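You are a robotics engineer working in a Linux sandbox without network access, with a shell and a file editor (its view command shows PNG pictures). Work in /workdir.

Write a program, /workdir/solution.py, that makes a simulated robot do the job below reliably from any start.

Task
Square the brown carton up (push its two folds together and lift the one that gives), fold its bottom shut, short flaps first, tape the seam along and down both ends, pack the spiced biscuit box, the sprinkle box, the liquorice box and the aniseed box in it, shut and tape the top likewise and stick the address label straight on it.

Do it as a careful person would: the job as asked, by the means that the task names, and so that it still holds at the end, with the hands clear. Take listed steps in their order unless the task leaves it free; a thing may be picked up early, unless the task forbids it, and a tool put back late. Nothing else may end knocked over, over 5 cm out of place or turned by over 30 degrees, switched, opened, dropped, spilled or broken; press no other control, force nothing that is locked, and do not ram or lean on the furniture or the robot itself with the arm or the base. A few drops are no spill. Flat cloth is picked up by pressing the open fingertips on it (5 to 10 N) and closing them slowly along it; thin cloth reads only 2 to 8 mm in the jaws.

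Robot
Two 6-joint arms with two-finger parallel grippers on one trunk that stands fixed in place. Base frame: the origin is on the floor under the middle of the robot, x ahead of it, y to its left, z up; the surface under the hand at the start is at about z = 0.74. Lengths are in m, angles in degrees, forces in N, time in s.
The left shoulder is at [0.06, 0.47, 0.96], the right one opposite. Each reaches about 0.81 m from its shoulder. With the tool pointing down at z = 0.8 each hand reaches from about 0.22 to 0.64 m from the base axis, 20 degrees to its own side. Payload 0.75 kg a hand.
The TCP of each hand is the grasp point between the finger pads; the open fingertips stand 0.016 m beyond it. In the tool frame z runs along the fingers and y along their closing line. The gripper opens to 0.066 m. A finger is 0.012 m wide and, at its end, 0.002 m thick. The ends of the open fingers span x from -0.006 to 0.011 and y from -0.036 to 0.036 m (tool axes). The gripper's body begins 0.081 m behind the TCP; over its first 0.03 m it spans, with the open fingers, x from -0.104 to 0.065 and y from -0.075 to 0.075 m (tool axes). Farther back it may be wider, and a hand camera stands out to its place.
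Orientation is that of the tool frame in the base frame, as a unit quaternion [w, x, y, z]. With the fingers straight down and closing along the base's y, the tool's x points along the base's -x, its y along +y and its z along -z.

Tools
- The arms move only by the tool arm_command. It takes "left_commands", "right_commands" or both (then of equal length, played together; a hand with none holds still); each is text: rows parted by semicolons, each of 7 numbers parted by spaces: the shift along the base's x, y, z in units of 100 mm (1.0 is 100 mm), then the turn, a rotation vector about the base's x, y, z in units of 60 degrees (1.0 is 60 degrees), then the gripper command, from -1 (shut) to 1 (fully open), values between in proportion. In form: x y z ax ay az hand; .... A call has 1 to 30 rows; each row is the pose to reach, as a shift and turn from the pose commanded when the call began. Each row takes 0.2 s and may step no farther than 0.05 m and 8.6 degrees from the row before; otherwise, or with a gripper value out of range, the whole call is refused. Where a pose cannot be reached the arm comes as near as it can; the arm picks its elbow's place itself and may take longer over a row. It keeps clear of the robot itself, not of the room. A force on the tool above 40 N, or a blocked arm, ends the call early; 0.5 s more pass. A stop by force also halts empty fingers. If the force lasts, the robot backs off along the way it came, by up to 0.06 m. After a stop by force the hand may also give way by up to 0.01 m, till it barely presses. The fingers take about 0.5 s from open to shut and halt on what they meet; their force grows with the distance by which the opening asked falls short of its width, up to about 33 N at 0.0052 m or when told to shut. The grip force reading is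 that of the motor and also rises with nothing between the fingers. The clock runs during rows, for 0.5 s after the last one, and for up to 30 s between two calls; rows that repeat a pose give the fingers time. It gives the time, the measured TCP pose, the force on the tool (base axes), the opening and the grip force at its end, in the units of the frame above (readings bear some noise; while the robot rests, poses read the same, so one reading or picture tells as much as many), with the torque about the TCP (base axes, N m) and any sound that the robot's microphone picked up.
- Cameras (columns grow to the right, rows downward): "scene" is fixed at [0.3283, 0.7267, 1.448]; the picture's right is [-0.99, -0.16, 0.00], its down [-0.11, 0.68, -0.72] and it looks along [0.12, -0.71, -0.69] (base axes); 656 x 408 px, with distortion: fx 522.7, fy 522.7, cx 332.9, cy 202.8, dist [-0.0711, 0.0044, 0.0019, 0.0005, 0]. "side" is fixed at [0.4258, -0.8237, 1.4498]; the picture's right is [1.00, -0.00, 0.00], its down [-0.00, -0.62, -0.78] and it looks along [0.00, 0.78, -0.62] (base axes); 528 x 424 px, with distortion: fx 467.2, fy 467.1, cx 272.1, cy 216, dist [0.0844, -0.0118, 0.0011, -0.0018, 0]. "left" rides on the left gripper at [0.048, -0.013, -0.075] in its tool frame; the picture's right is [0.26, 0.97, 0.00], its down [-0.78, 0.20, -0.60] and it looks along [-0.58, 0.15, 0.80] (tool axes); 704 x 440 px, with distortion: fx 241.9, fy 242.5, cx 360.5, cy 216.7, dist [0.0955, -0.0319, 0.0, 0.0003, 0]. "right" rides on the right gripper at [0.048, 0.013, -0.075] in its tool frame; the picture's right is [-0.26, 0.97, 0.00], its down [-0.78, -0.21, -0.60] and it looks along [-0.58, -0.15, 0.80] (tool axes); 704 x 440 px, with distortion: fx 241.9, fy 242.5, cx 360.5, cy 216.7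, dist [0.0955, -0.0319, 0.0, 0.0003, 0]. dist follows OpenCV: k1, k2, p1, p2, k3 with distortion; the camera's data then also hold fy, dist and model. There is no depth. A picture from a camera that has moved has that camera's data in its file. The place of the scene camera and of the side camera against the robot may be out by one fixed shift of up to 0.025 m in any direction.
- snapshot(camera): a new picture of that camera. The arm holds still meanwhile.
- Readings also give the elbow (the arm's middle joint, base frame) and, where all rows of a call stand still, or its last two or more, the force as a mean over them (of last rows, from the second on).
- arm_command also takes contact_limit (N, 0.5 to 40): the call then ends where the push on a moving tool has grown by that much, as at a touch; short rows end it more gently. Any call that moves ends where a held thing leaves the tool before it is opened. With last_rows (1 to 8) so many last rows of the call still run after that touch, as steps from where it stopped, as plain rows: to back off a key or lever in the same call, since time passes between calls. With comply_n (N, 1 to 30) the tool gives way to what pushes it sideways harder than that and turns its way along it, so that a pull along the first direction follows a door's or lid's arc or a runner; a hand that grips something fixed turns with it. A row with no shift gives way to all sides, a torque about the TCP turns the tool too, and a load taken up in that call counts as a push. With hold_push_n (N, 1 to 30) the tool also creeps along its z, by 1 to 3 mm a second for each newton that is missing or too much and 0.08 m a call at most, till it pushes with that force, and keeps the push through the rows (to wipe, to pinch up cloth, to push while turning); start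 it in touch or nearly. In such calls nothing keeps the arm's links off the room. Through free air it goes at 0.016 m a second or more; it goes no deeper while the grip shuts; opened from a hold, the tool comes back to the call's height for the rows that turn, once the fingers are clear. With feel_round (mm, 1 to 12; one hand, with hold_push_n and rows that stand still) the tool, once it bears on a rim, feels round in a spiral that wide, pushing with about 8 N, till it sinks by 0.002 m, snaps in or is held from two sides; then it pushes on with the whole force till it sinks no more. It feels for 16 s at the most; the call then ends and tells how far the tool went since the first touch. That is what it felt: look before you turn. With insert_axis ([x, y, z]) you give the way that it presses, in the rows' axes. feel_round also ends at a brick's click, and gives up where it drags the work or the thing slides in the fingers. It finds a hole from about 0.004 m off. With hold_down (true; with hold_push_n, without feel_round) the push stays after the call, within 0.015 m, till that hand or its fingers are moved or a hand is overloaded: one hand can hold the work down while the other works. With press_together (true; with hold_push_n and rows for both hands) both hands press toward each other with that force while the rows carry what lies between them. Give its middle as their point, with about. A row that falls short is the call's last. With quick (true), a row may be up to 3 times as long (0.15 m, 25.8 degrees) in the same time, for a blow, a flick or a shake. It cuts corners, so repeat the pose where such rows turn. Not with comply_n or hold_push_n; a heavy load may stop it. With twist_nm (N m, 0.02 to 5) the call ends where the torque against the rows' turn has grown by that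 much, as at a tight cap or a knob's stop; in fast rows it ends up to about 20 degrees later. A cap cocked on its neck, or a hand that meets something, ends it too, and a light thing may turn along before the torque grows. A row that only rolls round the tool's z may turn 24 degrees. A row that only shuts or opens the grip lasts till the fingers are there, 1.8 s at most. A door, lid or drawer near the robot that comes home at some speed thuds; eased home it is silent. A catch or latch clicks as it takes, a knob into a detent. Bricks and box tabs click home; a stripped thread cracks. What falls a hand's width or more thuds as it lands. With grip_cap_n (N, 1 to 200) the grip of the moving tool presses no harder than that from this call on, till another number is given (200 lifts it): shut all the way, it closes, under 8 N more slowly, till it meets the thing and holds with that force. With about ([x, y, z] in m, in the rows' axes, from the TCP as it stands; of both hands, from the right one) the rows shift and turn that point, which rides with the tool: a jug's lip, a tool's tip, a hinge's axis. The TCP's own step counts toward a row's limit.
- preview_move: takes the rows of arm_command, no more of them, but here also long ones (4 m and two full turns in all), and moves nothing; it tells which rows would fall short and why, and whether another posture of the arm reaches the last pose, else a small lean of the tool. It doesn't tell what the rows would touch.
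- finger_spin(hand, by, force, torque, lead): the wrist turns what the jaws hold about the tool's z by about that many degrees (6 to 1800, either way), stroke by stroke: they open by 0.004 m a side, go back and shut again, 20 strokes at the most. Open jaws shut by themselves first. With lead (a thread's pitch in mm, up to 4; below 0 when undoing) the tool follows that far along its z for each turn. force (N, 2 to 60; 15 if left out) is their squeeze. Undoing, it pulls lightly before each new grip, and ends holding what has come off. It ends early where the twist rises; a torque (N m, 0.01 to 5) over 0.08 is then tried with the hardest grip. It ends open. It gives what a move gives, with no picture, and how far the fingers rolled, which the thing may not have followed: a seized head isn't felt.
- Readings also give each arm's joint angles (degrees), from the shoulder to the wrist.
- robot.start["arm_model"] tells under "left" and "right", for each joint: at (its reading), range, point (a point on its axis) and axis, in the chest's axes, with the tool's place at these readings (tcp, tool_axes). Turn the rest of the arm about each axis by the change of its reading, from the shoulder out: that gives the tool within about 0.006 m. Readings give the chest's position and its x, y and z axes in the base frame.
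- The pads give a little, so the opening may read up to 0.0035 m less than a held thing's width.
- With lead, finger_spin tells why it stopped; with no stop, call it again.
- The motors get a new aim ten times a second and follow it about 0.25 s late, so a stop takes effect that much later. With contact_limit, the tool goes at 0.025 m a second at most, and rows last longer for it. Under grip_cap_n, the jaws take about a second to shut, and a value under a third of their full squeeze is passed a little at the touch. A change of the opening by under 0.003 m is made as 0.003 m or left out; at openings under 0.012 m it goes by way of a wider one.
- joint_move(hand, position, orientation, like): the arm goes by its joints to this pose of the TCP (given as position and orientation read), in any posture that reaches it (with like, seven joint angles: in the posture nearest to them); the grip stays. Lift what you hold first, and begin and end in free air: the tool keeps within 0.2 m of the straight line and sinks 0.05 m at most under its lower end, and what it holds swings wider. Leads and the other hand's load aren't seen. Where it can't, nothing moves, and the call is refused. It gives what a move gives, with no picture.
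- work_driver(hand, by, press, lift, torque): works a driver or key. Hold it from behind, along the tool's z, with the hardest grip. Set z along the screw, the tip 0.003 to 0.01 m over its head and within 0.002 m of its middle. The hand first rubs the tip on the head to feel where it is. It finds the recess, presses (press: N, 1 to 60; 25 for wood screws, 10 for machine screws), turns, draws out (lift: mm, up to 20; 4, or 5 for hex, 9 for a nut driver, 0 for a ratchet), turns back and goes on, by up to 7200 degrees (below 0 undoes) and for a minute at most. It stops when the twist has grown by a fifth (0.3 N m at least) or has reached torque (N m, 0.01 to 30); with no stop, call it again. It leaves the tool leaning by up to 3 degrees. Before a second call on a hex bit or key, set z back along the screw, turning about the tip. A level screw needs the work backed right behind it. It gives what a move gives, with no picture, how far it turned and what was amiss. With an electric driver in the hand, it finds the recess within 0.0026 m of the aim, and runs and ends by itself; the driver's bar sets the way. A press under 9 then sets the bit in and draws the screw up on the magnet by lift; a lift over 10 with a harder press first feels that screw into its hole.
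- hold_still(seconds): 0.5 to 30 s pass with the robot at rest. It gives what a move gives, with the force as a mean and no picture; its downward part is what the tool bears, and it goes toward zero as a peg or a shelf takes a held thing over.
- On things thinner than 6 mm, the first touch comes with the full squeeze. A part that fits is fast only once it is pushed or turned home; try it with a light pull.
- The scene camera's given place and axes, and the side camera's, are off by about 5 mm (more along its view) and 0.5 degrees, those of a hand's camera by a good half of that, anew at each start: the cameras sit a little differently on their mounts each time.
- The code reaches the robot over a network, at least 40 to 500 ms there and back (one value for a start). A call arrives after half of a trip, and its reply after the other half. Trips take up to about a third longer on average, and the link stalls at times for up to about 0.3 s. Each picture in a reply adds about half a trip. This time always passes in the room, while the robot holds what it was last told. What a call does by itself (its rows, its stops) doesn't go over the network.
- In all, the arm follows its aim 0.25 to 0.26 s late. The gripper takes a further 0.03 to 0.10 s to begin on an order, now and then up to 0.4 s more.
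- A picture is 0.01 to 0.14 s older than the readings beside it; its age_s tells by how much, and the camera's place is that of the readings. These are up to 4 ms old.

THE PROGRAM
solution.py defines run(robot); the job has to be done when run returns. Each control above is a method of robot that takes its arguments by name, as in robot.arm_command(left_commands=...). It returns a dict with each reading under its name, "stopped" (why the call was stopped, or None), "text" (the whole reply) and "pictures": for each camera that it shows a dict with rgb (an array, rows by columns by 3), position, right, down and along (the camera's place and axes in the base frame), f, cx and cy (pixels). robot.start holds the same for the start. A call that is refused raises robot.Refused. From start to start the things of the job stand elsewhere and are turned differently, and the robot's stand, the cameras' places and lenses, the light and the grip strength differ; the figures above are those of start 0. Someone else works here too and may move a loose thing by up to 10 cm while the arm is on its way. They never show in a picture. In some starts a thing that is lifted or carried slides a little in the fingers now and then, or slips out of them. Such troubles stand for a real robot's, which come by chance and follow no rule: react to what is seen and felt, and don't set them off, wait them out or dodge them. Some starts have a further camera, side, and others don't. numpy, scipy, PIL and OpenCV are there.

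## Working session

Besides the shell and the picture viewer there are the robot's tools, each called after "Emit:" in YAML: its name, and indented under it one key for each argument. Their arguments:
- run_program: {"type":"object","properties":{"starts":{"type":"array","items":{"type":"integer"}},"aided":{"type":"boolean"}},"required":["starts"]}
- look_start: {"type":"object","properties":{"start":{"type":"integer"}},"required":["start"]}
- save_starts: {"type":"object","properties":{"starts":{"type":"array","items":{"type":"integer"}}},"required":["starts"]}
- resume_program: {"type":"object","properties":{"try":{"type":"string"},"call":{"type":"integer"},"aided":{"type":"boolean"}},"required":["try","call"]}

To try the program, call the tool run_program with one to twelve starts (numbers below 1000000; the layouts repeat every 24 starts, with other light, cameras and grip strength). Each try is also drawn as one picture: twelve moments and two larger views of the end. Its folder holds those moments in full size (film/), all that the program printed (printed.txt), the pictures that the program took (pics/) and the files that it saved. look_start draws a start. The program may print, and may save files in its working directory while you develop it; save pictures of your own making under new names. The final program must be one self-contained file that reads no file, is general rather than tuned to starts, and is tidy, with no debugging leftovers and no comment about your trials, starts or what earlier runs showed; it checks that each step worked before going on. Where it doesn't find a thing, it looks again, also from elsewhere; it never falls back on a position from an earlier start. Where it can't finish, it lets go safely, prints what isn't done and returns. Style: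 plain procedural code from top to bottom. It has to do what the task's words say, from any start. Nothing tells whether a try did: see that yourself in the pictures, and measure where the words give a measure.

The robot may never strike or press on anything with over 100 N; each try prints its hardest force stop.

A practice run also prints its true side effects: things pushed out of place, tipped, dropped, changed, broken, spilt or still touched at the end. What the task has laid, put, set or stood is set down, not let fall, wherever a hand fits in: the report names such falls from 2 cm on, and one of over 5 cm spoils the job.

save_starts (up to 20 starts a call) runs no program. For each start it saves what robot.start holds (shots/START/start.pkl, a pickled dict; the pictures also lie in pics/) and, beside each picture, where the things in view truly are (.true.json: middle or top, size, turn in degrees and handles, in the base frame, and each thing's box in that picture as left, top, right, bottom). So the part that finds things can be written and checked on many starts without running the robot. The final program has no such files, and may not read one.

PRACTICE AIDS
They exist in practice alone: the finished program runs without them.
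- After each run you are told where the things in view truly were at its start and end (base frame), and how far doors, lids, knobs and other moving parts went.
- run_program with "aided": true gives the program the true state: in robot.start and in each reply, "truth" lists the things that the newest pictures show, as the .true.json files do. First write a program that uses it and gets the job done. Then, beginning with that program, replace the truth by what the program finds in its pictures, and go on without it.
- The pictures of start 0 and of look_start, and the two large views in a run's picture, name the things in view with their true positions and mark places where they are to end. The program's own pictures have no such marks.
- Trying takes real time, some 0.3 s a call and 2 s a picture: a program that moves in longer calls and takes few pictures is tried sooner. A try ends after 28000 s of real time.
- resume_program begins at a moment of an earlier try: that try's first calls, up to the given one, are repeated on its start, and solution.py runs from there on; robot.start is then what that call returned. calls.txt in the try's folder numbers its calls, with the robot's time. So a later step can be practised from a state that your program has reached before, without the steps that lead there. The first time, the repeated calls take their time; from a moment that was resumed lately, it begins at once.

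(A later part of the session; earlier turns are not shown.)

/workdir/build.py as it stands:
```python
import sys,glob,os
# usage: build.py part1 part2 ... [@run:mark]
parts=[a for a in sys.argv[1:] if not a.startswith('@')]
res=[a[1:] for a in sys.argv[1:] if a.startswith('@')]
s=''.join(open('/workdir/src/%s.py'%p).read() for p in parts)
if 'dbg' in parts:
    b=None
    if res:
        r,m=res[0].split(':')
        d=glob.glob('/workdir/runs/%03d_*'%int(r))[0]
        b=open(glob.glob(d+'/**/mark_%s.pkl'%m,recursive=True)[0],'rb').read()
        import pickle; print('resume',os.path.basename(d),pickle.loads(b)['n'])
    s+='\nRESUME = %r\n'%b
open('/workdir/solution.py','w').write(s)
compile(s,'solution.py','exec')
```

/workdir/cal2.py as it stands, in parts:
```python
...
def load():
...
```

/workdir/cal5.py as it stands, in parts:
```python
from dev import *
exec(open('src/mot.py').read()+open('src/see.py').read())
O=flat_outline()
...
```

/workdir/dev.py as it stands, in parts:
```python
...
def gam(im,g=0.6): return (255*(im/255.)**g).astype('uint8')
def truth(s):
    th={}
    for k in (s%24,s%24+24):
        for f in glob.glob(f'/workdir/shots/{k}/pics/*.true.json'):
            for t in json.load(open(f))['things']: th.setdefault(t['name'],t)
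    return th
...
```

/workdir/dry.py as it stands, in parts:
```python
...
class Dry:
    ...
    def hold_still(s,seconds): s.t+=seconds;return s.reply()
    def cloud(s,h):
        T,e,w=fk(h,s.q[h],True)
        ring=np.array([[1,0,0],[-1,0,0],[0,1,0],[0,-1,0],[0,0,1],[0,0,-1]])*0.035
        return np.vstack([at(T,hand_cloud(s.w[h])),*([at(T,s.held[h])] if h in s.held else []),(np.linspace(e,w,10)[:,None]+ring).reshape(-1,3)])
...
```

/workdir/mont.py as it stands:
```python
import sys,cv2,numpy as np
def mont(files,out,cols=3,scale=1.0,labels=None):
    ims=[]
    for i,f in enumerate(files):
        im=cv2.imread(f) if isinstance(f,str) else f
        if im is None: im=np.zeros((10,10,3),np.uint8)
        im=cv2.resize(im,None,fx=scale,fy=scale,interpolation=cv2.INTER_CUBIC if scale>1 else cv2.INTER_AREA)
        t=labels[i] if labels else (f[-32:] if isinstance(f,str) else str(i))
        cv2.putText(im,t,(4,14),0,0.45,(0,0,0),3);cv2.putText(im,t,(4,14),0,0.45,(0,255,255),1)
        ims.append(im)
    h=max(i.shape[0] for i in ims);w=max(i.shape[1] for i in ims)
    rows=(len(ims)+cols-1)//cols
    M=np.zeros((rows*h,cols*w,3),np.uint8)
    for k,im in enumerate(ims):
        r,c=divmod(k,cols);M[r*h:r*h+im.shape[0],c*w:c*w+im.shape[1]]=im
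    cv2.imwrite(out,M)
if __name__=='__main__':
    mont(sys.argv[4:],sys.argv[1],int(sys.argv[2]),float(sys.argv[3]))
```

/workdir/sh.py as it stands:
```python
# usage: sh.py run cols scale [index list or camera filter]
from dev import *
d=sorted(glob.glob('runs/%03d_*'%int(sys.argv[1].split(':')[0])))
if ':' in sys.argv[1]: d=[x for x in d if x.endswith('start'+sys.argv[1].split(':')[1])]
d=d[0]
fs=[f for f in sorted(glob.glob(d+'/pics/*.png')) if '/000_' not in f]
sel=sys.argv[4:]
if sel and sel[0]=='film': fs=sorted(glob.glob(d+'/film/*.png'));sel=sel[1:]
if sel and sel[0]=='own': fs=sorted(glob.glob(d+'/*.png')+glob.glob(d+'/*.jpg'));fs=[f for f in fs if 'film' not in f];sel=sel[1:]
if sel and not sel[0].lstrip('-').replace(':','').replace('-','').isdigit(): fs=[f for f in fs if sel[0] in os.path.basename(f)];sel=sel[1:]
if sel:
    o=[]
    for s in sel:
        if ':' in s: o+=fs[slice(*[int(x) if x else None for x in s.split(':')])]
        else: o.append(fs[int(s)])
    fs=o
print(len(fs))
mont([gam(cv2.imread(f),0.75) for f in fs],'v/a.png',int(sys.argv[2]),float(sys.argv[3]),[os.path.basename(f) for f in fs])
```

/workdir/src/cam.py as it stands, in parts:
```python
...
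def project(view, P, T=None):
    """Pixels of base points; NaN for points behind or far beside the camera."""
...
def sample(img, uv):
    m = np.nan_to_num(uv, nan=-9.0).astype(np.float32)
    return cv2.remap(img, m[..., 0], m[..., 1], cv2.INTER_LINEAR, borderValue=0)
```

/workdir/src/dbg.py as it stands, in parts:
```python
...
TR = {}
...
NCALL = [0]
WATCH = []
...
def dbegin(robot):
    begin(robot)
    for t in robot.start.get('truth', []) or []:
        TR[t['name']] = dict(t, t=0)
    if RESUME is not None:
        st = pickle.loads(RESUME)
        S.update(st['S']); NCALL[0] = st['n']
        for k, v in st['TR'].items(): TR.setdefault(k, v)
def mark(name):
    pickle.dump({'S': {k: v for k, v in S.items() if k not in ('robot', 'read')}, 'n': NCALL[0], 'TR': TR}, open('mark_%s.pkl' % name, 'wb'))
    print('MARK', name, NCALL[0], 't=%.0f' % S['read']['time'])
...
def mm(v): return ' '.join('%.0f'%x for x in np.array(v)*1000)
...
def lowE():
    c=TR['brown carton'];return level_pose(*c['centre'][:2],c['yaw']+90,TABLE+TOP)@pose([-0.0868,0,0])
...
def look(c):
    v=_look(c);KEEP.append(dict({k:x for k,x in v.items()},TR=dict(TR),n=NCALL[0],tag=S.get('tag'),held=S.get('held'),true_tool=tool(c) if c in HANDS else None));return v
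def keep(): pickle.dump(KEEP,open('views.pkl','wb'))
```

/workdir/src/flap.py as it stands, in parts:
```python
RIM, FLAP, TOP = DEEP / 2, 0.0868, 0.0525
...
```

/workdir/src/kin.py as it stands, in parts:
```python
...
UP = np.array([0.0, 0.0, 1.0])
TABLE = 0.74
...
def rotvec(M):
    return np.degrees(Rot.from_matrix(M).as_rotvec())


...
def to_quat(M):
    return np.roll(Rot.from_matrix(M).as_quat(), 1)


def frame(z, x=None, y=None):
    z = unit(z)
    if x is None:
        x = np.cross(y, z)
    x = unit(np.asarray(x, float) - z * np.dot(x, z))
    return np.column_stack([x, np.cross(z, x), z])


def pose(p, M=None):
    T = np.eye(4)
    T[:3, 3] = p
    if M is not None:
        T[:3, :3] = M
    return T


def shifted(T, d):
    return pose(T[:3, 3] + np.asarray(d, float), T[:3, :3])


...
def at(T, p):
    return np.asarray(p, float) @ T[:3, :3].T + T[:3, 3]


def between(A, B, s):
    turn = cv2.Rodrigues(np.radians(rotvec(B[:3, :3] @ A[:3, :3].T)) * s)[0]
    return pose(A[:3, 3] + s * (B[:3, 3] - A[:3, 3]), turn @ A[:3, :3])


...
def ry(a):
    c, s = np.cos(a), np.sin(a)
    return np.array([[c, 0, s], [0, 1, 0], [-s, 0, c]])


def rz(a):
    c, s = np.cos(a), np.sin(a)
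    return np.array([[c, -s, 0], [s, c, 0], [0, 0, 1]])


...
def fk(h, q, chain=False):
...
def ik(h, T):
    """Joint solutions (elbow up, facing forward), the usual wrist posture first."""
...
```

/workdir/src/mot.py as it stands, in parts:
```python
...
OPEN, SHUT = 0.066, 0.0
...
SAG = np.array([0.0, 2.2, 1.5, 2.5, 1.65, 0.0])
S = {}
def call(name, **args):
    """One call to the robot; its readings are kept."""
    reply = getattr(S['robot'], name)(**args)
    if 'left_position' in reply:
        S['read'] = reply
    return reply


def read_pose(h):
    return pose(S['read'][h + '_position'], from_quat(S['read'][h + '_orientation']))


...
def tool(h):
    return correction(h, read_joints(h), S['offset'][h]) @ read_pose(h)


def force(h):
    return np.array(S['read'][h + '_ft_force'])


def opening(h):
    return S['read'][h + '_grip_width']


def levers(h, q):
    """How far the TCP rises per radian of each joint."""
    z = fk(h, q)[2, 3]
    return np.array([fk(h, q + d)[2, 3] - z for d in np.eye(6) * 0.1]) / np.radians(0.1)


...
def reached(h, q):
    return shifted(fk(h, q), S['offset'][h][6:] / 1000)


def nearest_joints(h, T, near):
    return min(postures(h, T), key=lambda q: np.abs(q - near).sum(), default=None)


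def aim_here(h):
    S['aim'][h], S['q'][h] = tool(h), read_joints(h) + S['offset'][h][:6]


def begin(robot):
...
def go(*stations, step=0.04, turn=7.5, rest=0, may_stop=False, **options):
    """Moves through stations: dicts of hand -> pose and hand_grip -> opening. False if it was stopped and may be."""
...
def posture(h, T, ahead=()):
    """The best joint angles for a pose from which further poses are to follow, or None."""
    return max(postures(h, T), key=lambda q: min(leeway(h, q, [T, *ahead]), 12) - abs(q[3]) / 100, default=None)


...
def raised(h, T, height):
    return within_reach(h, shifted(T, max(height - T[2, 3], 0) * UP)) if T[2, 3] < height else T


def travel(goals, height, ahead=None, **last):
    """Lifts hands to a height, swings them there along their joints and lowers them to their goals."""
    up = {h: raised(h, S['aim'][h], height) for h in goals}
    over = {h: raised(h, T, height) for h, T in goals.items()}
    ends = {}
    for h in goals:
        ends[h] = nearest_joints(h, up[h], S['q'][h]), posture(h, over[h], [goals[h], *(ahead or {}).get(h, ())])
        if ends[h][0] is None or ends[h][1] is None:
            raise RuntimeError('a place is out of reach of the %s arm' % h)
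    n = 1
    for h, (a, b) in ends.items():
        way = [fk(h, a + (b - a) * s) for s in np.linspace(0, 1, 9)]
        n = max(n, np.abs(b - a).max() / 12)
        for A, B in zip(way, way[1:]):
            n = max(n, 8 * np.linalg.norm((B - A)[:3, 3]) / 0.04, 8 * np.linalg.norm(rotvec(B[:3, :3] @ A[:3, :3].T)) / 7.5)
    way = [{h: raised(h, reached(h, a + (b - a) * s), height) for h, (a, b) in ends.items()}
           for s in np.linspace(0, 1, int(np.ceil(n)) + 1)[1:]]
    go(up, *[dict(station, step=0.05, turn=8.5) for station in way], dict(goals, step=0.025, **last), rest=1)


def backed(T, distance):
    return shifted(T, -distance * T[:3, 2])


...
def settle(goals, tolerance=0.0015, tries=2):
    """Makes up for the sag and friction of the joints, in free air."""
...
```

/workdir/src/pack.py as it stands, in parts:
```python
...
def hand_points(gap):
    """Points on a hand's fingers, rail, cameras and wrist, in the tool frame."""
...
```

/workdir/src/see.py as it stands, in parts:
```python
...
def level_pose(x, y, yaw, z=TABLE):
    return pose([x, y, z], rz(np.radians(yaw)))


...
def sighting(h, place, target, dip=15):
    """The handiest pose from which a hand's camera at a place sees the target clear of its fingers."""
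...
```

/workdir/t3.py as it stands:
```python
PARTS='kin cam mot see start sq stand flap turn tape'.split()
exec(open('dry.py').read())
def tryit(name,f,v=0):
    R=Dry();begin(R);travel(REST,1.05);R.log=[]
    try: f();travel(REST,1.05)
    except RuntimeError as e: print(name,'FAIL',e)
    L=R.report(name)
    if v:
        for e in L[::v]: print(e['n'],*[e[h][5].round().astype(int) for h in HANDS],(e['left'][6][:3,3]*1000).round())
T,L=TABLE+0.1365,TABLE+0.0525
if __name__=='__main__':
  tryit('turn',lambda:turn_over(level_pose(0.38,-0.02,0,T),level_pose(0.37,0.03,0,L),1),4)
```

View /workdir/v/a.png

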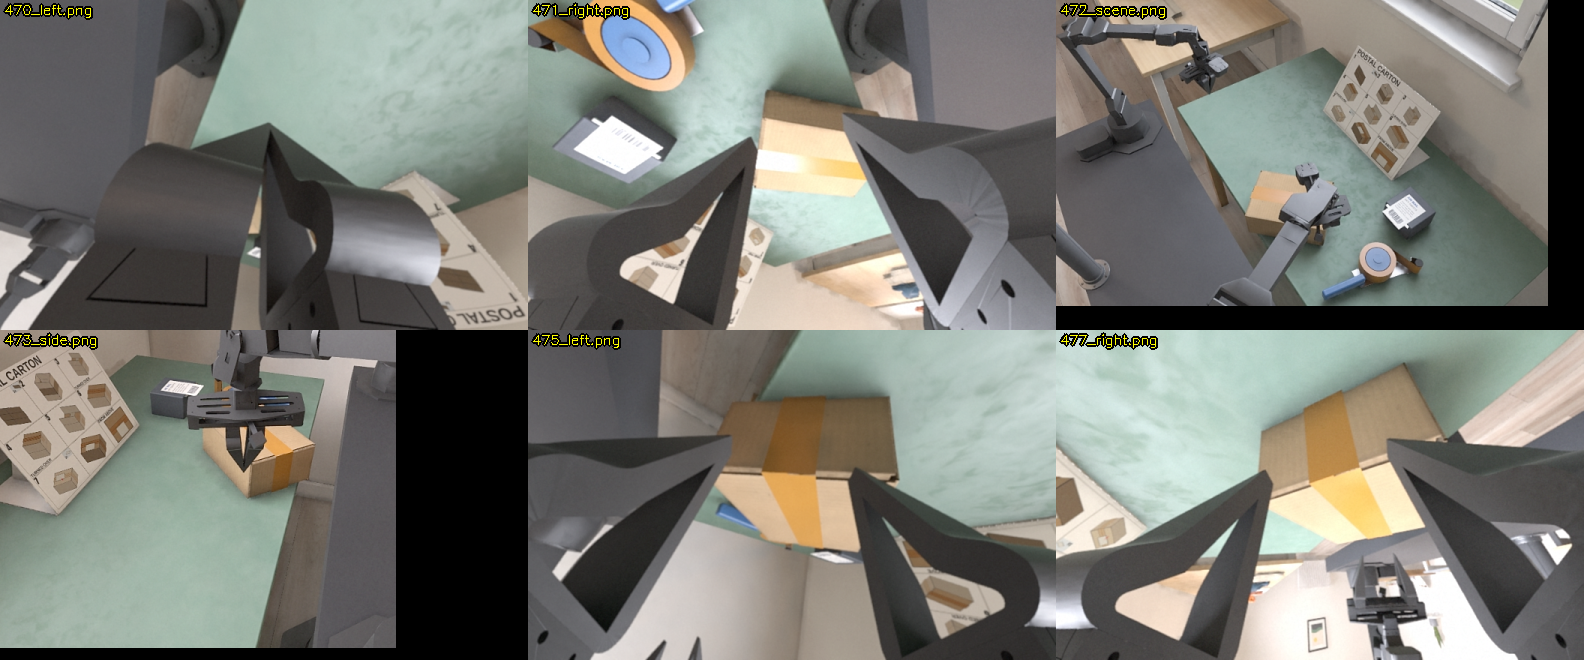

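```bash
cd /workdir; cat > lv.py <<'EOF'
PARTS='kin cam mot see start sq stand flap turn tape pack'.split()
import sys,glob,json,pickle
exec(''.join(open('/workdir/src/%s.py'%p).read() for p in PARTS))
from dev import gam,draw
from mont import mont
np.set_printoptions(precision=3,suppress=True,linewidth=200)
def views(run,start=None):
    d=[x for x in sorted(glob.glob('/workdir/runs/%03d_*'%run)) if start is None or x.endswith('start%d'%start)][0]
    return pickle.load(open(d+'/views.pkl','rb'))
def save(ims,cols=3,sc=1,names=None): mont([gam(np.ascontiguousarray(i[:,:,::-1]),0.75) for i in ims],'v/a.png',cols,sc,names or ['']*len(ims))
EOF
cat > t5.py <<'EOF'
exec(open('lv.py').read())
V=views(95);E=level_pose(0.3865,-0.098,45,TABLE+TOP);out=[]
for v,s in zip(V[-2:],(1,-1)):
    X,Z=np.meshgrid(np.arange(-0.1,0.1,0.0003),np.arange(0.07,-0.07,-0.0003))
    im=sample(v['rgb'],project(v,at(E,np.stack([X,np.full(X.shape,s*0.1235),Z],-1))))
    for k in range(14): cv2.line(im,(0,int(k*33.3)),(12,int(k*33.3)),(255,255,255))
    out.append(im)
save(out,2)
EOF
python3 t5.py
```

```text
(no output)
```

View /workdir/v/a.png

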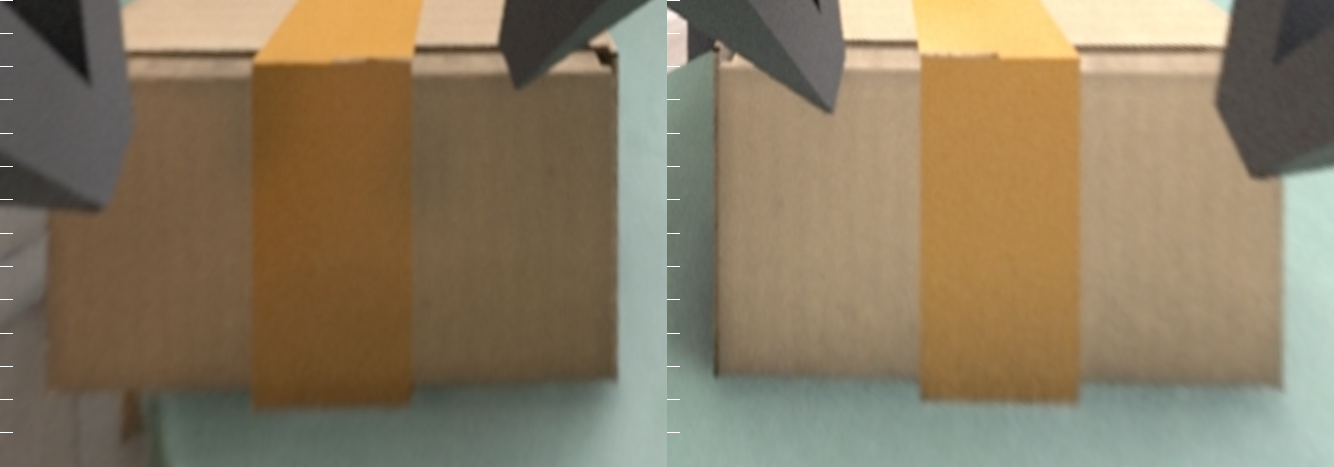

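```bash
cd /workdir; for r in 070 071 072 073 074 075 076 077; do echo "== $r"; grep -n -B1 'snap' runs/${r}_*/printed.txt | cut -c1-110 | head -8; done; sed -n 1,16p runs/072_*/printed.txt | cut -c1-110
```

```text
== 070
12-[  2 -92  -7] [   5 -126    6] [386. -96.] -44.0 F[-2  0 20][11 -3  8] [-0.3 -0.4  0.1] None
13:  TEXT 143 heard: rip, snap, rip
14:[-1 -6 -7] [1 2 6] [386. -96.] -44.0 F[-2  0 19][0 2 3] [0.3 0.1 0. ] rip, snap, rip
== 071
24-MARK down 159 t=340
25:7 128 -48 | rd 3 139 -59 | tr -5 139 -58 | 2 6 | F-2 M0.2 snap
== 072
== 073
== 074
== 075
39-gun d[ 5  0 -7] r[-2.  12.2 -2.2] tilt89 w22.3
40:  heard 184 snap, rip
41:  heard 185 snap
== 076
25-5 193 -35 | 0 191 -42 | 0 206 -45 | 2 6 |F-7 M0.17 
26:5 208 -31 | 1 207 -37 | 2 221 -41 | 2 6 |F-7 M0.13 snap
== 077
6-   a 39 true 46
7:6 111 -41 | 0 124 -55 | -5 136 -65 | 2 6 |F-3 M0.36 snap
-7 96 10 | rd -9 94 11 | tr -13 88 12 | 2 6 | F-1 M-0.2 rip
-2 111 10 | rd -3 107 11 | tr -6 102 11 | 2 6 | F-3 M-0.3 rip
0 116 10 | rd -2 112 10 | tr -6 106 12 | 2 6 | F-2 M-0.3 
1 121 10 | rd -1 116 11 | tr -4 110 12 | 2 6 | F-2 M-0.2 
2 126 10 | rd -1 127 10 | tr -6 126 5 | 2 6 | F-2 M-0.0 
3 131 10 | rd 0 133 4 | tr -5 132 -1 | 2 6 | F-5 M0.3 
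2 119 8 | rd -1 132 -10 | tr -5 134 -18 | 2 6 | F-4 M0.6 rip
3 109 6 | rd -3 129 -12 | tr -8 135 -25 | 2 6 | F-4 M0.7 rip
5 109 -22 | rd -3 128 -32 | tr -9 134 -46 | 2 6 | F-2 M0.8 rip
7 103 -55 | rd 1 126 -65 | tr -5 133 -79 | 2 6 | F-1 M0.9 
MARK down 160 t=343
6 111 -55 | rd 0 124 -67 | tr -6 135 -78 | 2 6 | F-3 M0.2 
6 117 -55 | rd 0 134 -65 | tr -4 148 -74 | 2 6 | F-2 M0.3 
6 123 -55 | rd 1 141 -61 | tr -2 154 -67 | 2 6 | F-1 M0.3 
5 153 -55 | rd 1 155 -60 | tr -2 168 -66 | 2 6 | F-6 M0.2 
MARK taped 172 t=377
```

```bash
cd /workdir; cat > src/e3.py <<'EOF'
def run(robot):
    dbegin(robot);S['end']='top'
    print(TR['address label'],TR.get('label feeder'))
    L=np.array(TR['address label']['centre'])
    for d in ([-0.1,0,0.13],[-0.13,-0.1,0.03],[-0.17,-0.0,0.02],[-0.06,-0.14,0.04]):
        T=sighting('right',L+d,L+[-0.02,0,-0.01],20)
        if T is None or at(T,hand_points(OPEN))[:,2].min()<0.805: print('no',d,T is None);continue
        travel({'right':T},0.98,right_grip=OPEN);look('right')
    print(TR['address label'],TR.get('label feeder'))
    keep()
EOF
python3 build.py kin cam mot see dbg start sq stand flap turn tape pack e3 @95:taped; python3 - <<'EOF'
exec(open('/workdir/dev.py').read())
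for s in range(24):
    th=truth(s);l=th.get('address label');f=th.get('label feeder');g=th.get('blue tape gun');b=th.get('leaflet')
    print(s,l and (l['centre'],l['yaw']),f and (f['centre'],f['size']),g and (g['centre'][:2],g['yaw']),b and (b['centre'],b['size'],b['yaw']))
EOF
```

```text
resume 095_start18 401
0 ([0.635, -0.374, 0.815], -123.0) ([0.657, -0.388, 0.777], [0.12, 0.118, 0.075]) None None
1 ([0.705, -0.366, 0.815], -78.0) None ([0.412, -0.384], 1.0) None
2 ([0.615, -0.42, 0.815], -90.0) None ([0.409, -0.493], -10.0) None
3 ([0.663, -0.327, 0.815], -79.0) None ([0.414, -0.456], 4.0) None
4 ([0.588, -0.298, 0.815], -98.0) None ([0.366, -0.365], -1.0) None
5 ([0.596, -0.334, 0.815], -103.0) None None None
6 ([0.606, -0.348, 0.815], -110.0) None None None
7 ([0.771, -0.378, 0.815], -94.0) None ([0.541, -0.518], -12.0) None
8 ([0.581, -0.33, 0.815], -74.0) ([0.606, -0.323, 0.777], [0.12, 0.118, 0.075]) ([0.358, -0.486], -3.0) None
9 ([0.615, -0.27, 0.815], -90.0) None ([0.409, -0.343], -10.0) None
10 ([0.615, -0.27, 0.815], -90.0) None ([0.409, -0.343], -10.0) None
11 ([0.676, -0.27, 0.815], -86.0) None ([0.444, -0.3], -10.0) None
12 ([0.641, -0.363, 0.815], -111.0) None ([0.35, -0.4], -14.0) None
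13 ([0.627, -0.367, 0.815], -111.0) None ([0.378, -0.461], -27.0) None
14 ([0.629, -0.337, 0.815], -78.0) None ([0.407, -0.356], -11.0) None
15 ([0.713, -0.361, 0.815], -97.0) None ([0.396, -0.373], -10.0) None
16 ([0.683, -0.199, 0.815], -123.0) None None None
17 ([0.665, -0.37, 0.815], -90.0) None None None
18 ([0.665, -0.32, 0.815], -90.0) None None None
19 ([0.725, -0.326, 0.815], -117.0) None None None
20 ([0.648, -0.446, 0.815], -110.0) None None None
21 ([0.673, -0.388, 0.815], -75.0) None None None
22 ([0.615, -0.27, 0.815], -90.0) None ([0.409, -0.343], -10.0) None
23 ([0.565, -0.42, 0.815], -90.0) None ([0.359, -0.493], -10.0) None
```

Emit:
resume_program:
  try: "095_start18"
  call: 401
  aided: true

```text
start 18: the program ran to its end; ended at 883 s after 6 calls; force stops 0; side effects: none; picture: runs/096_start18/film.png
truly, at the start (base frame, m): brown carton middle [0.45, 0.035, 0.742], turned -90.0 degrees; spiced biscuit box middle [0.371, 0.256, 0.76], turned 163.0 degrees; brown carton inside top [0.405, 0.035, 0.828], turned -90.0 degrees; sprinkle box middle [0.468, 0.392, 0.76], turned 17.0 degrees; liquorice box middle [0.609, 0.355, 0.755], turned 0.0 degrees; aniseed box middle [0.637, 0.107, 0.756], turned -41.0 degrees; address label middle [0.665, -0.32, 0.815], turned -90.0 degrees; brown carton front bottom flap middle [0.356, 0.035, 0.742], turned to 0.0 degrees (shut 90.0, open 0.0); brown carton back bottom flap middle [0.356, -0.135, 0.752], turned to 0.0 degrees (shut 90.0, open 0.0); brown carton left bottom flap middle [0.36, 0.07, 0.749], turned to 0.0 degrees (shut 90.0, open 0.0); brown carton right bottom flap middle [0.36, -0.17, 0.745], turned to -0.0 degrees (shut 90.0, open 0.0); brown carton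 back wall middle [0.45, -0.135, 0.752], turned to 178.0 degrees (shut 90.0, open 0.0); brown carton left wall middle [0.45, 0.07, 0.749], turned to 2.0 degrees (shut 90.0, open 0.0); brown carton right wall middle [0.45, -0.17, 0.745], turned to 2.0 degrees (shut 90.0, open 0.0); brown carton left top flap middle [0.54, 0.07, 0.749], turned to 0.0 degrees (shut 90.0, open 0.0); brown carton front top flap middle [0.544, 0.035, 0.742], turned to 0.0 degrees (shut 90.0, open 0.0)
truly, at the end (base frame, m): brown carton middle [0.448, -0.037, 0.792], turned -45.0 degrees; address label middle [0.665, -0.32, 0.815], turned -90.0 degrees; label feeder middle [0.691, -0.32, 0.777], turned -90.0 degrees; blue tape gun middle [0.469, -0.397, 0.769], turned -11.0 degrees; brown carton right wall middle [0.471, -0.184, 0.792], turned to 90.6 degrees (shut 90.0, open 0.0); brown carton right top flap middle [0.441, -0.153, 0.839], turned to 90.0 degrees (shut 90.0, open 0.0); brown carton right bottom flap middle [0.441, -0.153, 0.745], turned to 89.7 degrees (shut 90.0, open 0.0); brown carton back top flap middle [0.354, -0.128, 0.843], turned to 90.3 degrees (shut 90.0, open 0.0); brown carton front top flap middle [0.417, -0.068, 0.843], turned to 90.3 degrees (shut 90.0, open 0.0); brown carton back wall middle [0.323, -0.158, 0.792], turned to 89.4 degrees (shut 90.0, open 0.0); brown carton back bottom flap middle [0.354, -0.128, 0.742], turned to 90.0 degrees (shut 90.0, open 0.0); brown carton front bottom flap middle [0.417, -0.068, 0.742], turned to 90.0 degrees (shut 90.0, open 0.0); brown carton left wall middle [0.3, -0.011, 0.792], turned to 90.6 degrees (shut 90.0, open 0.0); brown carton left top flap middle [0.33, -0.042, 0.839], turned to 90.0 degrees (shut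 90.0, open 0.0)
truly, parts that move: brown carton front bottom flap turns from 90 (shut) to 0 (open) degrees: 0 at the start, 0 to 90 on the way, 90 at the end; brown carton back bottom flap turns from 90 (shut) to 0 (open) degrees: 0 at the start, 0 to 90 on the way, 90 at the end; brown carton left bottom flap turns from 90 (shut) to 0 (open) degrees: 0 at the start, 0 to 0 on the way, 0 at the end; brown carton right bottom flap turns from 90 (shut) to 0 (open) degrees: -0 at the start, -0 to 89.7 on the way, 89.7 at the end; brown carton back wall turns from 90 (shut) to 0 (open) degrees: 178 at the start, 89.4 to 178 on the way, 89.4 at the end; brown carton left wall turns from 90 (shut) to 0 (open) degrees: 2 at the start, 2 to 90.6 on the way, 90.6 at the end; brown carton right wall turns from 90 (shut) to 0 (open) degrees: 2 at the start, 2 to 90.6 on the way, 90.6 at the end; brown carton left top flap turns from 90 (shut) to 0 (open) degrees: 0 at the start, 0 to 90 on the way, 90 at the end
{'name': 'address label', 'centre': [0.665, -0.32, 0.815], 'size': [0.076, 0.114, 0.0], 'yaw': -90.0, 'tilt': 0, 'foot_top_z': [0.814, 0.816], 't': 0} {'name': 'label feeder', 'centre': [0.691, -0.32, 0.777], 'size': [0.12, 0.118, 0.075], 'yaw': -90.0, 'tilt': 0, 'foot_top_z': [0.74, 0.815], 't': 0}
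no [-0.17, -0.0, 0.02] False
{'name': 'address label', 'centre': [0.665, -0.32, 0.815], 'size': [0.076, 0.114, 0.0], 'yaw': -90.0, 'tilt': 0, 'foot_top_z': [0.814, 0.816], 't': 407} {'name': 'label feeder', 'centre': [0.691, -0.32, 0.777], 'size': [0.12, 0.118, 0.075], 'yaw': -90.0, 'tilt': 0, 'foot_top_z': [0.74, 0.815], 't': 407}
```

```bash
cd /workdir; python3 sh.py 96 2 1.1 -3:
```

```text
3
```

View /workdir/v/a.png

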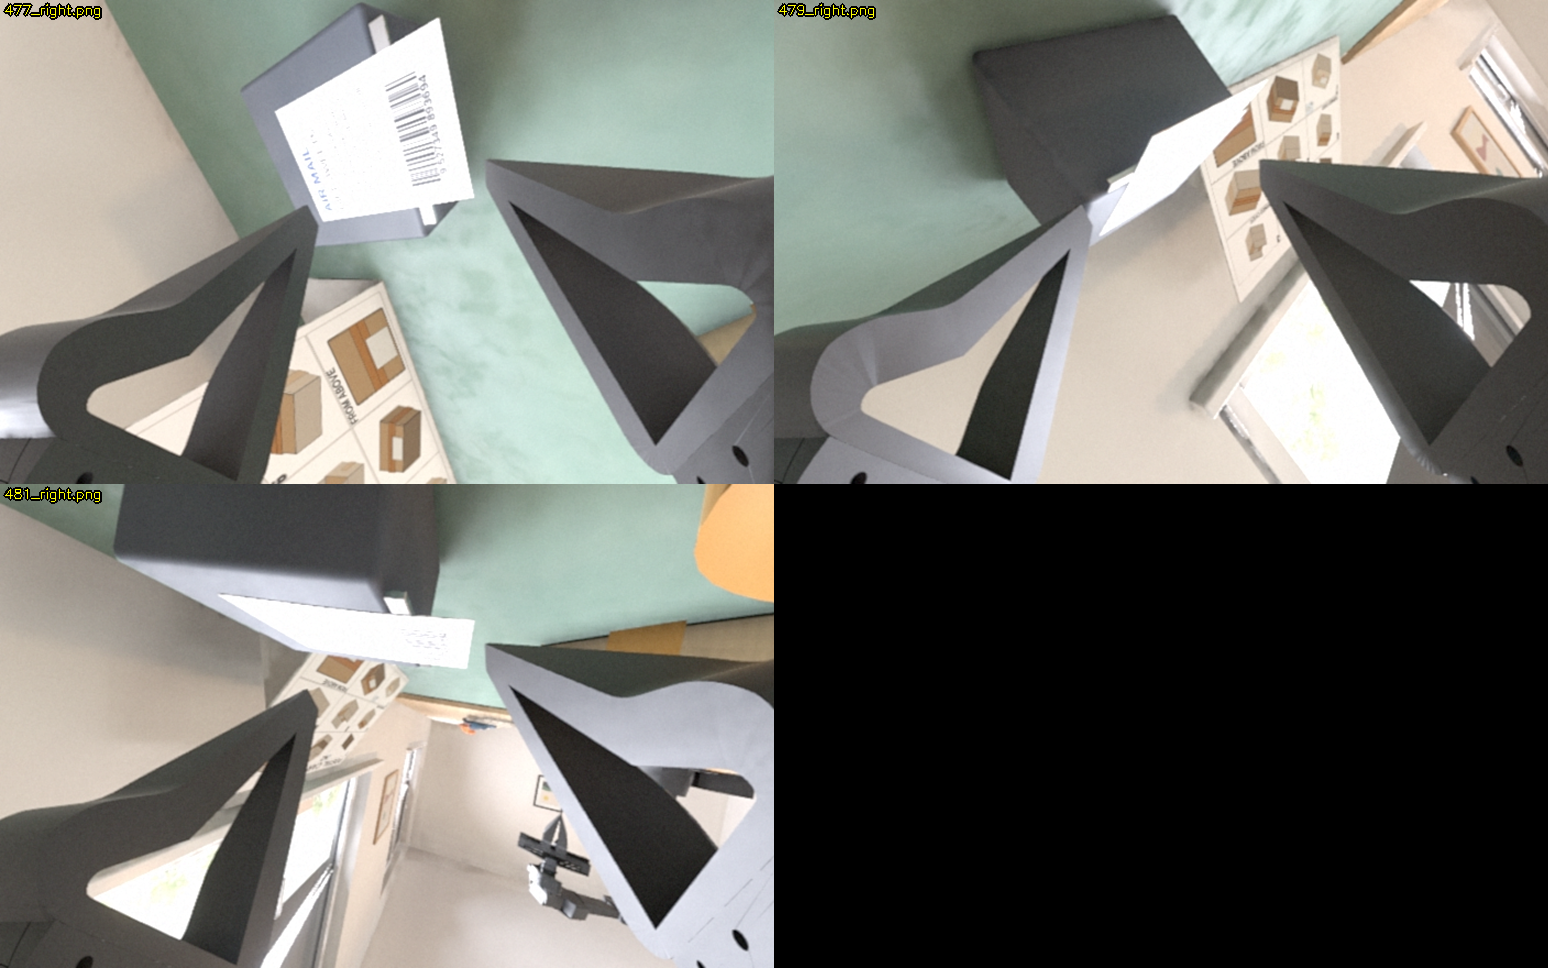

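```bash
cd /workdir; python3 - <<'EOF'
import cv2,numpy as np,glob
a=cv2.imread('runs/096_start18/pics/477_right.png')[230:440,230:440]
a=cv2.resize(cv2.rotate(a,cv2.ROTATE_180),None,fx=3.5,fy=3.5,interpolation=cv2.INTER_CUBIC)
cv2.imwrite('v/a.png',a)
EOF
```

```text
(no output)
```

View /workdir/v/a.png

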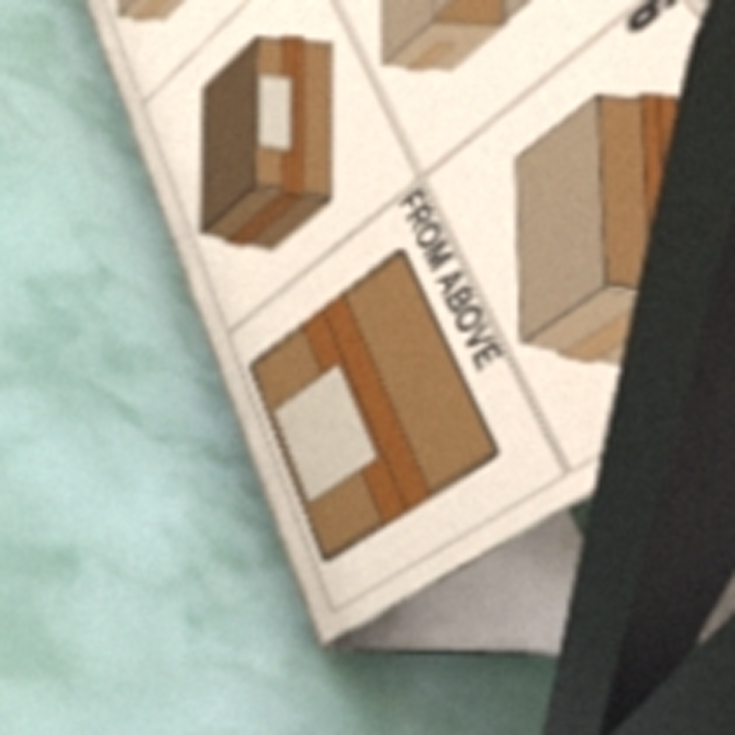

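```bash
cd /workdir; cat > src/label.py <<'EOF'


LABEL, LABEL_LEVEL, NIP = np.array([0.114, 0.076]), 0.815, 0.013


def on_label(L, tilt, side=1):
    """The right hand's fingertips over and under the free end of the label L, which points away from the hand."""
    M = ry(np.radians(tilt)) @ frame([1, 0, 0], x=[0, side, 0])
    return L @ pose([NIP - LABEL[0] / 2, 0, 0] - M @ [0.0025, 0, 0.016], M)
EOF
cat > t3b.py <<'EOF'
PARTS='kin cam mot see start sq stand flap turn tape pack label'.split()
exec(open('dry.py').read())
from dev import truth
R=Dry();begin(R)
def info(T,h='right'):
    return ' '.join('%s'%q.round().astype(int) for q in ik(h,T))
for s in (18,0,7,8,16,23):
    l=truth(s)['address label'];L=level_pose(*l['centre'][:2],l['yaw']+90,0.815)
    for side in (1,-1): print(s,side,info(on_label(L,33,side)))
for yaw in (46,20,0,-30):
  E=level_pose(0.385,-0.10,yaw,TABLE+TOP)
  for x in (-0.045,0.045):
    L=E@pose([x,0,TOP],rz(np.pi/2))
    for side in (1,-1): print(yaw,x,side,info(on_label(L,33,side)))
EOF
python3 t3b.py
```

```text
18 1 [  21   36  106 -133   24 -122] [ 21  36 106  47 -24  58]
18 -1 [  22   36  106 -131   25   56] [  22   36  106   49  -25 -124]
0 1 [  29   40   97  -83   48 -144] [ 29  40  97  97 -48  36]
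0 -1 [ 30  40  96 -83  49  36] [  30   40   96   97  -49 -144]
7 1 [  12   48   81 -107   14 -154] [ 12  48  81  73 -14  26]
7 -1 [  13   48   80 -105   14   25] [  13   48   80   75  -14 -155]
8 1 [ 14  26 128  -3 -32  92]
8 -1 [ 15  26 128  -2 -32 -89]
16 1 [  42   66   42  -61   68 -172] [ 42  66  42 119 -68   8]
16 -1 [ 42  68  38 -60  69   6] [  42   68   38  120  -69 -174]
23 1 [  10   23  135 -166   36  -96] [ 10  23 135  14 -36  84]
23 -1 [  11   23  135 -165   36   83] [ 11  23 135  15 -36 -97]
46 -0.045 1 [ 22  43  82  50  88 -42] [  22   43   82 -130  -88  138]
46 -0.045 -1 [ 22  43  84  50  87 137] [  22   43   84 -130  -87  -43]
46 0.045 1 [ 25  61  47  52  96 -26] [  25   61   47 -128  -96  154]
46 0.045 -1 [ 25  59  50  52  96 152] [  25   59   50 -128  -96  -28]
20 -0.045 1 [ 22  29 111  69  64 -45] [  22   29  111 -111  -64  135]
20 -0.045 -1 [ 22  28 112  69  64 135] [  22   28  112 -111  -64  -45]
20 0.045 1 [ 21  41  87  63  70 -33] [  21   41   87 -117  -70  147]
20 0.045 -1 [ 21  40  88  64  69 147] [  21   40   88 -116  -69  -33]
0 -0.045 1 [ 27  21 128  93  48 -52] [ 27  21 128 -87 -48 128]
0 -0.045 -1 [ 28  20 129  94  48 127] [ 28  20 129 -86 -48 -53]
0 0.045 1 [ 21  30 109  81  52 -39] [ 21  30 109 -99 -52 141]
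0 0.045 -1 [ 22  30 110  81  52 140] [ 22  30 110 -99 -52 -40]
-30 -0.045 1 [ 48  15 140 161  33 -81] [ 48  15 140 -19 -33  99]
-30 -0.045 -1 [ 49  15 140 163  33  98] [ 49  15 140 -17 -33 -82]
-30 0.045 1 [ 31  18 133 133  34 -65] [ 31  18 133 -47 -34 115]
-30 0.045 -1 [ 32  18 133 134  34 114] [ 32  18 133 -46 -34 -66]
```

```bash
cd /workdir; cat > src/e3.py <<'EOF'
def ls(n):
    t=TR['address label'];T=tool('right')
    print(n,t['centre'],t['size'],t['yaw'],t['tilt'],t['foot_top_z'],'' if t['t']==NCALL[0] else '~','| tip',mm(at(T,[0.0025,0,0.016])),'w%.1f'%(opening('right')*1000),force('right').round(),TR['label feeder']['centre'])
def run(robot):
    dbegin(robot);S['end']='top';WATCH.extend(['brown carton','blue tape gun'])
    t=TR['address label'];L=level_pose(*t['centre'][:2],t['yaw']+90,LABEL_LEVEL)
    E=lowE();G=E@pose([-0.045,0,TOP],rz(np.pi/2))
    T=on_label(L,35)
    way=[shifted(on_label(between(L,G,s),35),0.1*UP) for s in np.linspace(0,1,6)]
    start=shifted(T,-0.035*L[:3,0]+0.004*UP)
    travel({'right':shifted(start,0.03*UP),'left':sighting('left',[0.5,-0.05,0.9],L[:3,3]+[-0.05,0,0],20)},0.98,{'right':[T]+way},right_grip=0.026,left_grip=OPEN)
    go({'right':start},step=0.01,rest=1);settle({'right':start});ls('start');look('right')
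    go({'right':T},step=0.008,rest=1);settle({'right':T});ls('in');look('right');mark('in')
    go({'right_grip':SHUT,'rows':4});ls('shut');look('left')
    for k in range(1,5):
        go({'right':shifted(T,k*(0.015*UP-0.008*L[:3,0]))},step=0.006,may_stop=True);ls('up')
    look('left');look('right')
    go({'right':way[0]});ls('high');look('left');mark('label')
    go(*[{'right':A} for A in way],rest=1);ls('over');look('side');look('scene')
    keep()
EOF
python3 build.py kin cam mot see dbg start sq stand flap turn tape pack label e3 @95:taped
```

```text
resume 095_start18 401
```

Emit:
resume_program:
  try: "095_start18"
  call: 401
  aided: true

```text
start 18: the program crashed; ended at 875 s after 2 calls; force stops 0; side effects: none; picture: runs/097_start18/film.png
truly, at the start (base frame, m): brown carton middle [0.45, 0.035, 0.742], turned -90.0 degrees; spiced biscuit box middle [0.371, 0.256, 0.76], turned 163.0 degrees; brown carton inside top [0.405, 0.035, 0.828], turned -90.0 degrees; sprinkle box middle [0.468, 0.392, 0.76], turned 17.0 degrees; liquorice box middle [0.609, 0.355, 0.755], turned 0.0 degrees; aniseed box middle [0.637, 0.107, 0.756], turned -41.0 degrees; address label middle [0.665, -0.32, 0.815], turned -90.0 degrees; brown carton front bottom flap middle [0.356, 0.035, 0.742], turned to 0.0 degrees (shut 90.0, open 0.0); brown carton back bottom flap middle [0.356, -0.135, 0.752], turned to 0.0 degrees (shut 90.0, open 0.0); brown carton left bottom flap middle [0.36, 0.07, 0.749], turned to 0.0 degrees (shut 90.0, open 0.0); brown carton right bottom flap middle [0.36, -0.17, 0.745], turned to -0.0 degrees (shut 90.0, open 0.0); brown carton back wall middle [0.45, -0.135, 0.752], turned to 178.0 degrees (shut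 90.0, open 0.0); brown carton left wall middle [0.45, 0.07, 0.749], turned to 2.0 degrees (shut 90.0, open 0.0); brown carton right wall middle [0.45, -0.17, 0.745], turned to 2.0 degrees (shut 90.0, open 0.0); brown carton left top flap middle [0.54, 0.07, 0.749], turned to 0.0 degrees (shut 90.0, open 0.0); brown carton front top flap middle [0.544, 0.035, 0.742], turned to 0.0 degrees (shut 90.0, open 0.0)
truly, at the end (base frame, m): brown carton middle [0.448, -0.037, 0.792], turned -45.0 degrees; address label middle [0.665, -0.32, 0.815], turned -90.0 degrees; brown carton right top flap middle [0.441, -0.153, 0.839], turned to 90.0 degrees (shut 90.0, open 0.0); brown carton front top flap middle [0.417, -0.068, 0.843], turned to 90.3 degrees (shut 90.0, open 0.0); brown carton right wall middle [0.471, -0.184, 0.792], turned to 90.6 degrees (shut 90.0, open 0.0); brown carton back top flap middle [0.354, -0.128, 0.843], turned to 90.3 degrees (shut 90.0, open 0.0); label feeder middle [0.691, -0.32, 0.777], turned -90.0 degrees; blue tape gun middle [0.469, -0.397, 0.769], turned -11.0 degrees; brown carton left top flap middle [0.33, -0.042, 0.839], turned to 90.0 degrees (shut 90.0, open 0.0); brown carton back wall middle [0.323, -0.158, 0.792], turned to 89.4 degrees (shut 90.0, open 0.0); brown carton left wall middle [0.3, -0.011, 0.792], turned to 90.6 degrees (shut 90.0, open 0.0); leaflet middle [0.849, 0.03, 0.873], turned -90.0 degrees
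truly, parts that move: brown carton front bottom flap turns from 90 (shut) to 0 (open) degrees: 0 at the start, 0 to 0 on the way, 0 at the end; brown carton back bottom flap turns from 90 (shut) to 0 (open) degrees: 0 at the start, 0 to 0 on the way, 0 at the end; brown carton left bottom flap turns from 90 (shut) to 0 (open) degrees: 0 at the start, 0 to 0 on the way, 0 at the end; brown carton right bottom flap turns from 90 (shut) to 0 (open) degrees: -0 at the start, -0 to -0 on the way, -0 at the end; brown carton back wall turns from 90 (shut) to 0 (open) degrees: 178 at the start, 89.4 to 178 on the way, 89.4 at the end; brown carton left wall turns from 90 (shut) to 0 (open) degrees: 2 at the start, 2 to 90.6 on the way, 90.6 at the end; brown carton right wall turns from 90 (shut) to 0 (open) degrees: 2 at the start, 2 to 90.6 on the way, 90.6 at the end; brown carton left top flap turns from 90 (shut) to 0 (open) degrees: 0 at the start, 0 to 90 on the way, 90 at the end
  TEXT 403 right hand out of reach, approached as far as the arm can: row 3 (row 3: joint 6 at its end (1 is at the shoulder); short by 0.027 m and 0.0 degrees)
Traceback (most recent call last):
  File "solution.py", line 1236, in run
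    travel({'right':shifted(start,0.03*UP),'left':sighting('left',[0.5,-0.05,0.9],L[:3,3]+[-0.05,0,0],20)},0.98,{'right':[T]+way},right_grip=0.026,left_grip=OPEN)
    ~~~~~~^^^^^^^^^^^^^^^^^^^^^^^^^^^^^^^^^^^^^^^^^^^^^^^^^^^^^^^^^^^^^^^^^^^^^^^^^^^^^^^^^^^^^^^^^^^^^^^^^^^^^^^^^^^^^^^^^^^^^^^^^^^^^^^^^^^^^^^^^^^^^^^^^^^^^^^^
  File "solution.py", line 351, in travel
    go(up, *[dict(station, step=0.05, turn=8.5) for station in way], dict(goals, step=0.025, **last), rest=1)
    ~~^^^^^^^^^^^^^^^^^^^^^^^^^^^^^^^^^^^^^^^^^^^^^^^^^^^^^^^^^^^^^^^^^^^^^^^^^^^^^^^^^^^^^^^^^^^^^^^^^^^^^^^
  File "solution.py", line 301, in go
    raise RuntimeError('a move was cut short: %s' % (S['read']['stopped'] or 'out of reach'))
RuntimeError: a move was cut short: out of reach
```

```bash
cd /workdir; python3 - <<'EOF'
s=open('src/mot.py').read()
a=s.index("def travel(");b=s.index("def backed")
s=s[:a]+'''def lifted(h, q, height):
    """Joint angles with the shoulder raised until the hand is at least at a height."""
    for _ in range(2):
        q = q - np.eye(6)[1] * np.clip(np.degrees((reached(h, q)[2, 3] - height) / min(levers(h, q)[1], -0.1)), 0, 30)
    return q


def swing(ends, height):
    """Stations along which arms go from one set of joint angles to another."""
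    n = 1
    for h, (a, b) in ends.items():
        way = [fk(h, lifted(h, a + (b - a) * s, height)) for s in np.linspace(0, 1, 9)]
        n = max(n, np.abs(b - a).max() / 12)
        for A, B in zip(way, way[1:]):
            n = max(n, 8 * np.linalg.norm((B - A)[:3, 3]) / 0.04, 8 * np.linalg.norm(rotvec(B[:3, :3] @ A[:3, :3].T)) / 7.5)
    return [{'step': 0.05, 'turn': 8.5, **{h: reached(h, lifted(h, a + (b - a) * s, height)) for h, (a, b) in ends.items()}}
            for s in np.linspace(0, 1, int(np.ceil(n)) + 1)[1:]]


def bend_wrist_over(h, q):
    """Goes by the joints through the straight wrist, which poses alone leave open."""
    motors = q - S['offset'][h][:6] + SAG * levers(h, q)
    T = fk(h, motors)
    reply = call('joint_move', hand=h, position=T[:3, 3].tolist(), orientation=to_quat(T[:3, :3]).tolist(), like=np.insert(motors, 2, 0).tolist())
    S['sent'][h], S['aim'][h], S['q'][h] = T, reached(h, q), q
    if reply['stopped']:
        S['sent'][h] = read_pose(h)
        aim_here(h)
        raise RuntimeError('a move was cut short: %s' % reply['stopped'])


def travel(goals, height, ahead=None, **last):
    """Lifts hands to a height, swings them there along their joints and lowers them to their goals."""
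    up, ends = {h: raised(h, S['aim'][h], height) for h in goals}, {}
    for h, T in goals.items():
        ends[h] = nearest_joints(h, up[h], S['q'][h]), posture(h, raised(h, T, height), [T, *(ahead or {}).get(h, ())])
        if ends[h][0] is None or ends[h][1] is None:
            raise RuntimeError('a place is out of reach of the %s arm' % h)
    for h, (a, b) in list(ends.items()):
        if a[4] * b[4] < 0:
            before, after = [a + (b - a) * np.clip((abs(a[4]) + k) / abs(a[4] - b[4]), 0, 1) for k in (-16, 16)]
            go(up, *swing({h: (a, before)}, height))
            bend_wrist_over(h, lifted(h, after, height))
            up[h], ends[h] = S['aim'][h], (after, b)
    go(up, *swing(ends, height), dict(goals, step=0.025, **last), rest=1)


'''+s[b:]
open('src/mot.py','w').write(s)
s=open('dry.py').read()
s=s.replace("    def cloud(s,h):","""    def joint_move(s,hand,position,orientation,like):
        q=np.delete(like,2);s.cmd[hand]=fk(hand,q);s.q[hand]=q-SAG*levers(hand,q);s.t+=2;s.flips=getattr(s,'flips',0)+1;return s.reply()
    def cloud(s,h):""")
open('dry.py','w').write(s)
EOF
python3 t3.py | head -1; python3 build.py kin cam mot see dbg start sq stand flap turn tape pack label e3 @95:taped
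```

```text
turn       calls 17 rows 197 hand-hand 206 | l lim 18 q5 16 reach 184 table 42 deck 95 | r lim 20 q5 16 reach 184 table 42 deck 95 |
resume 095_start18 401
```

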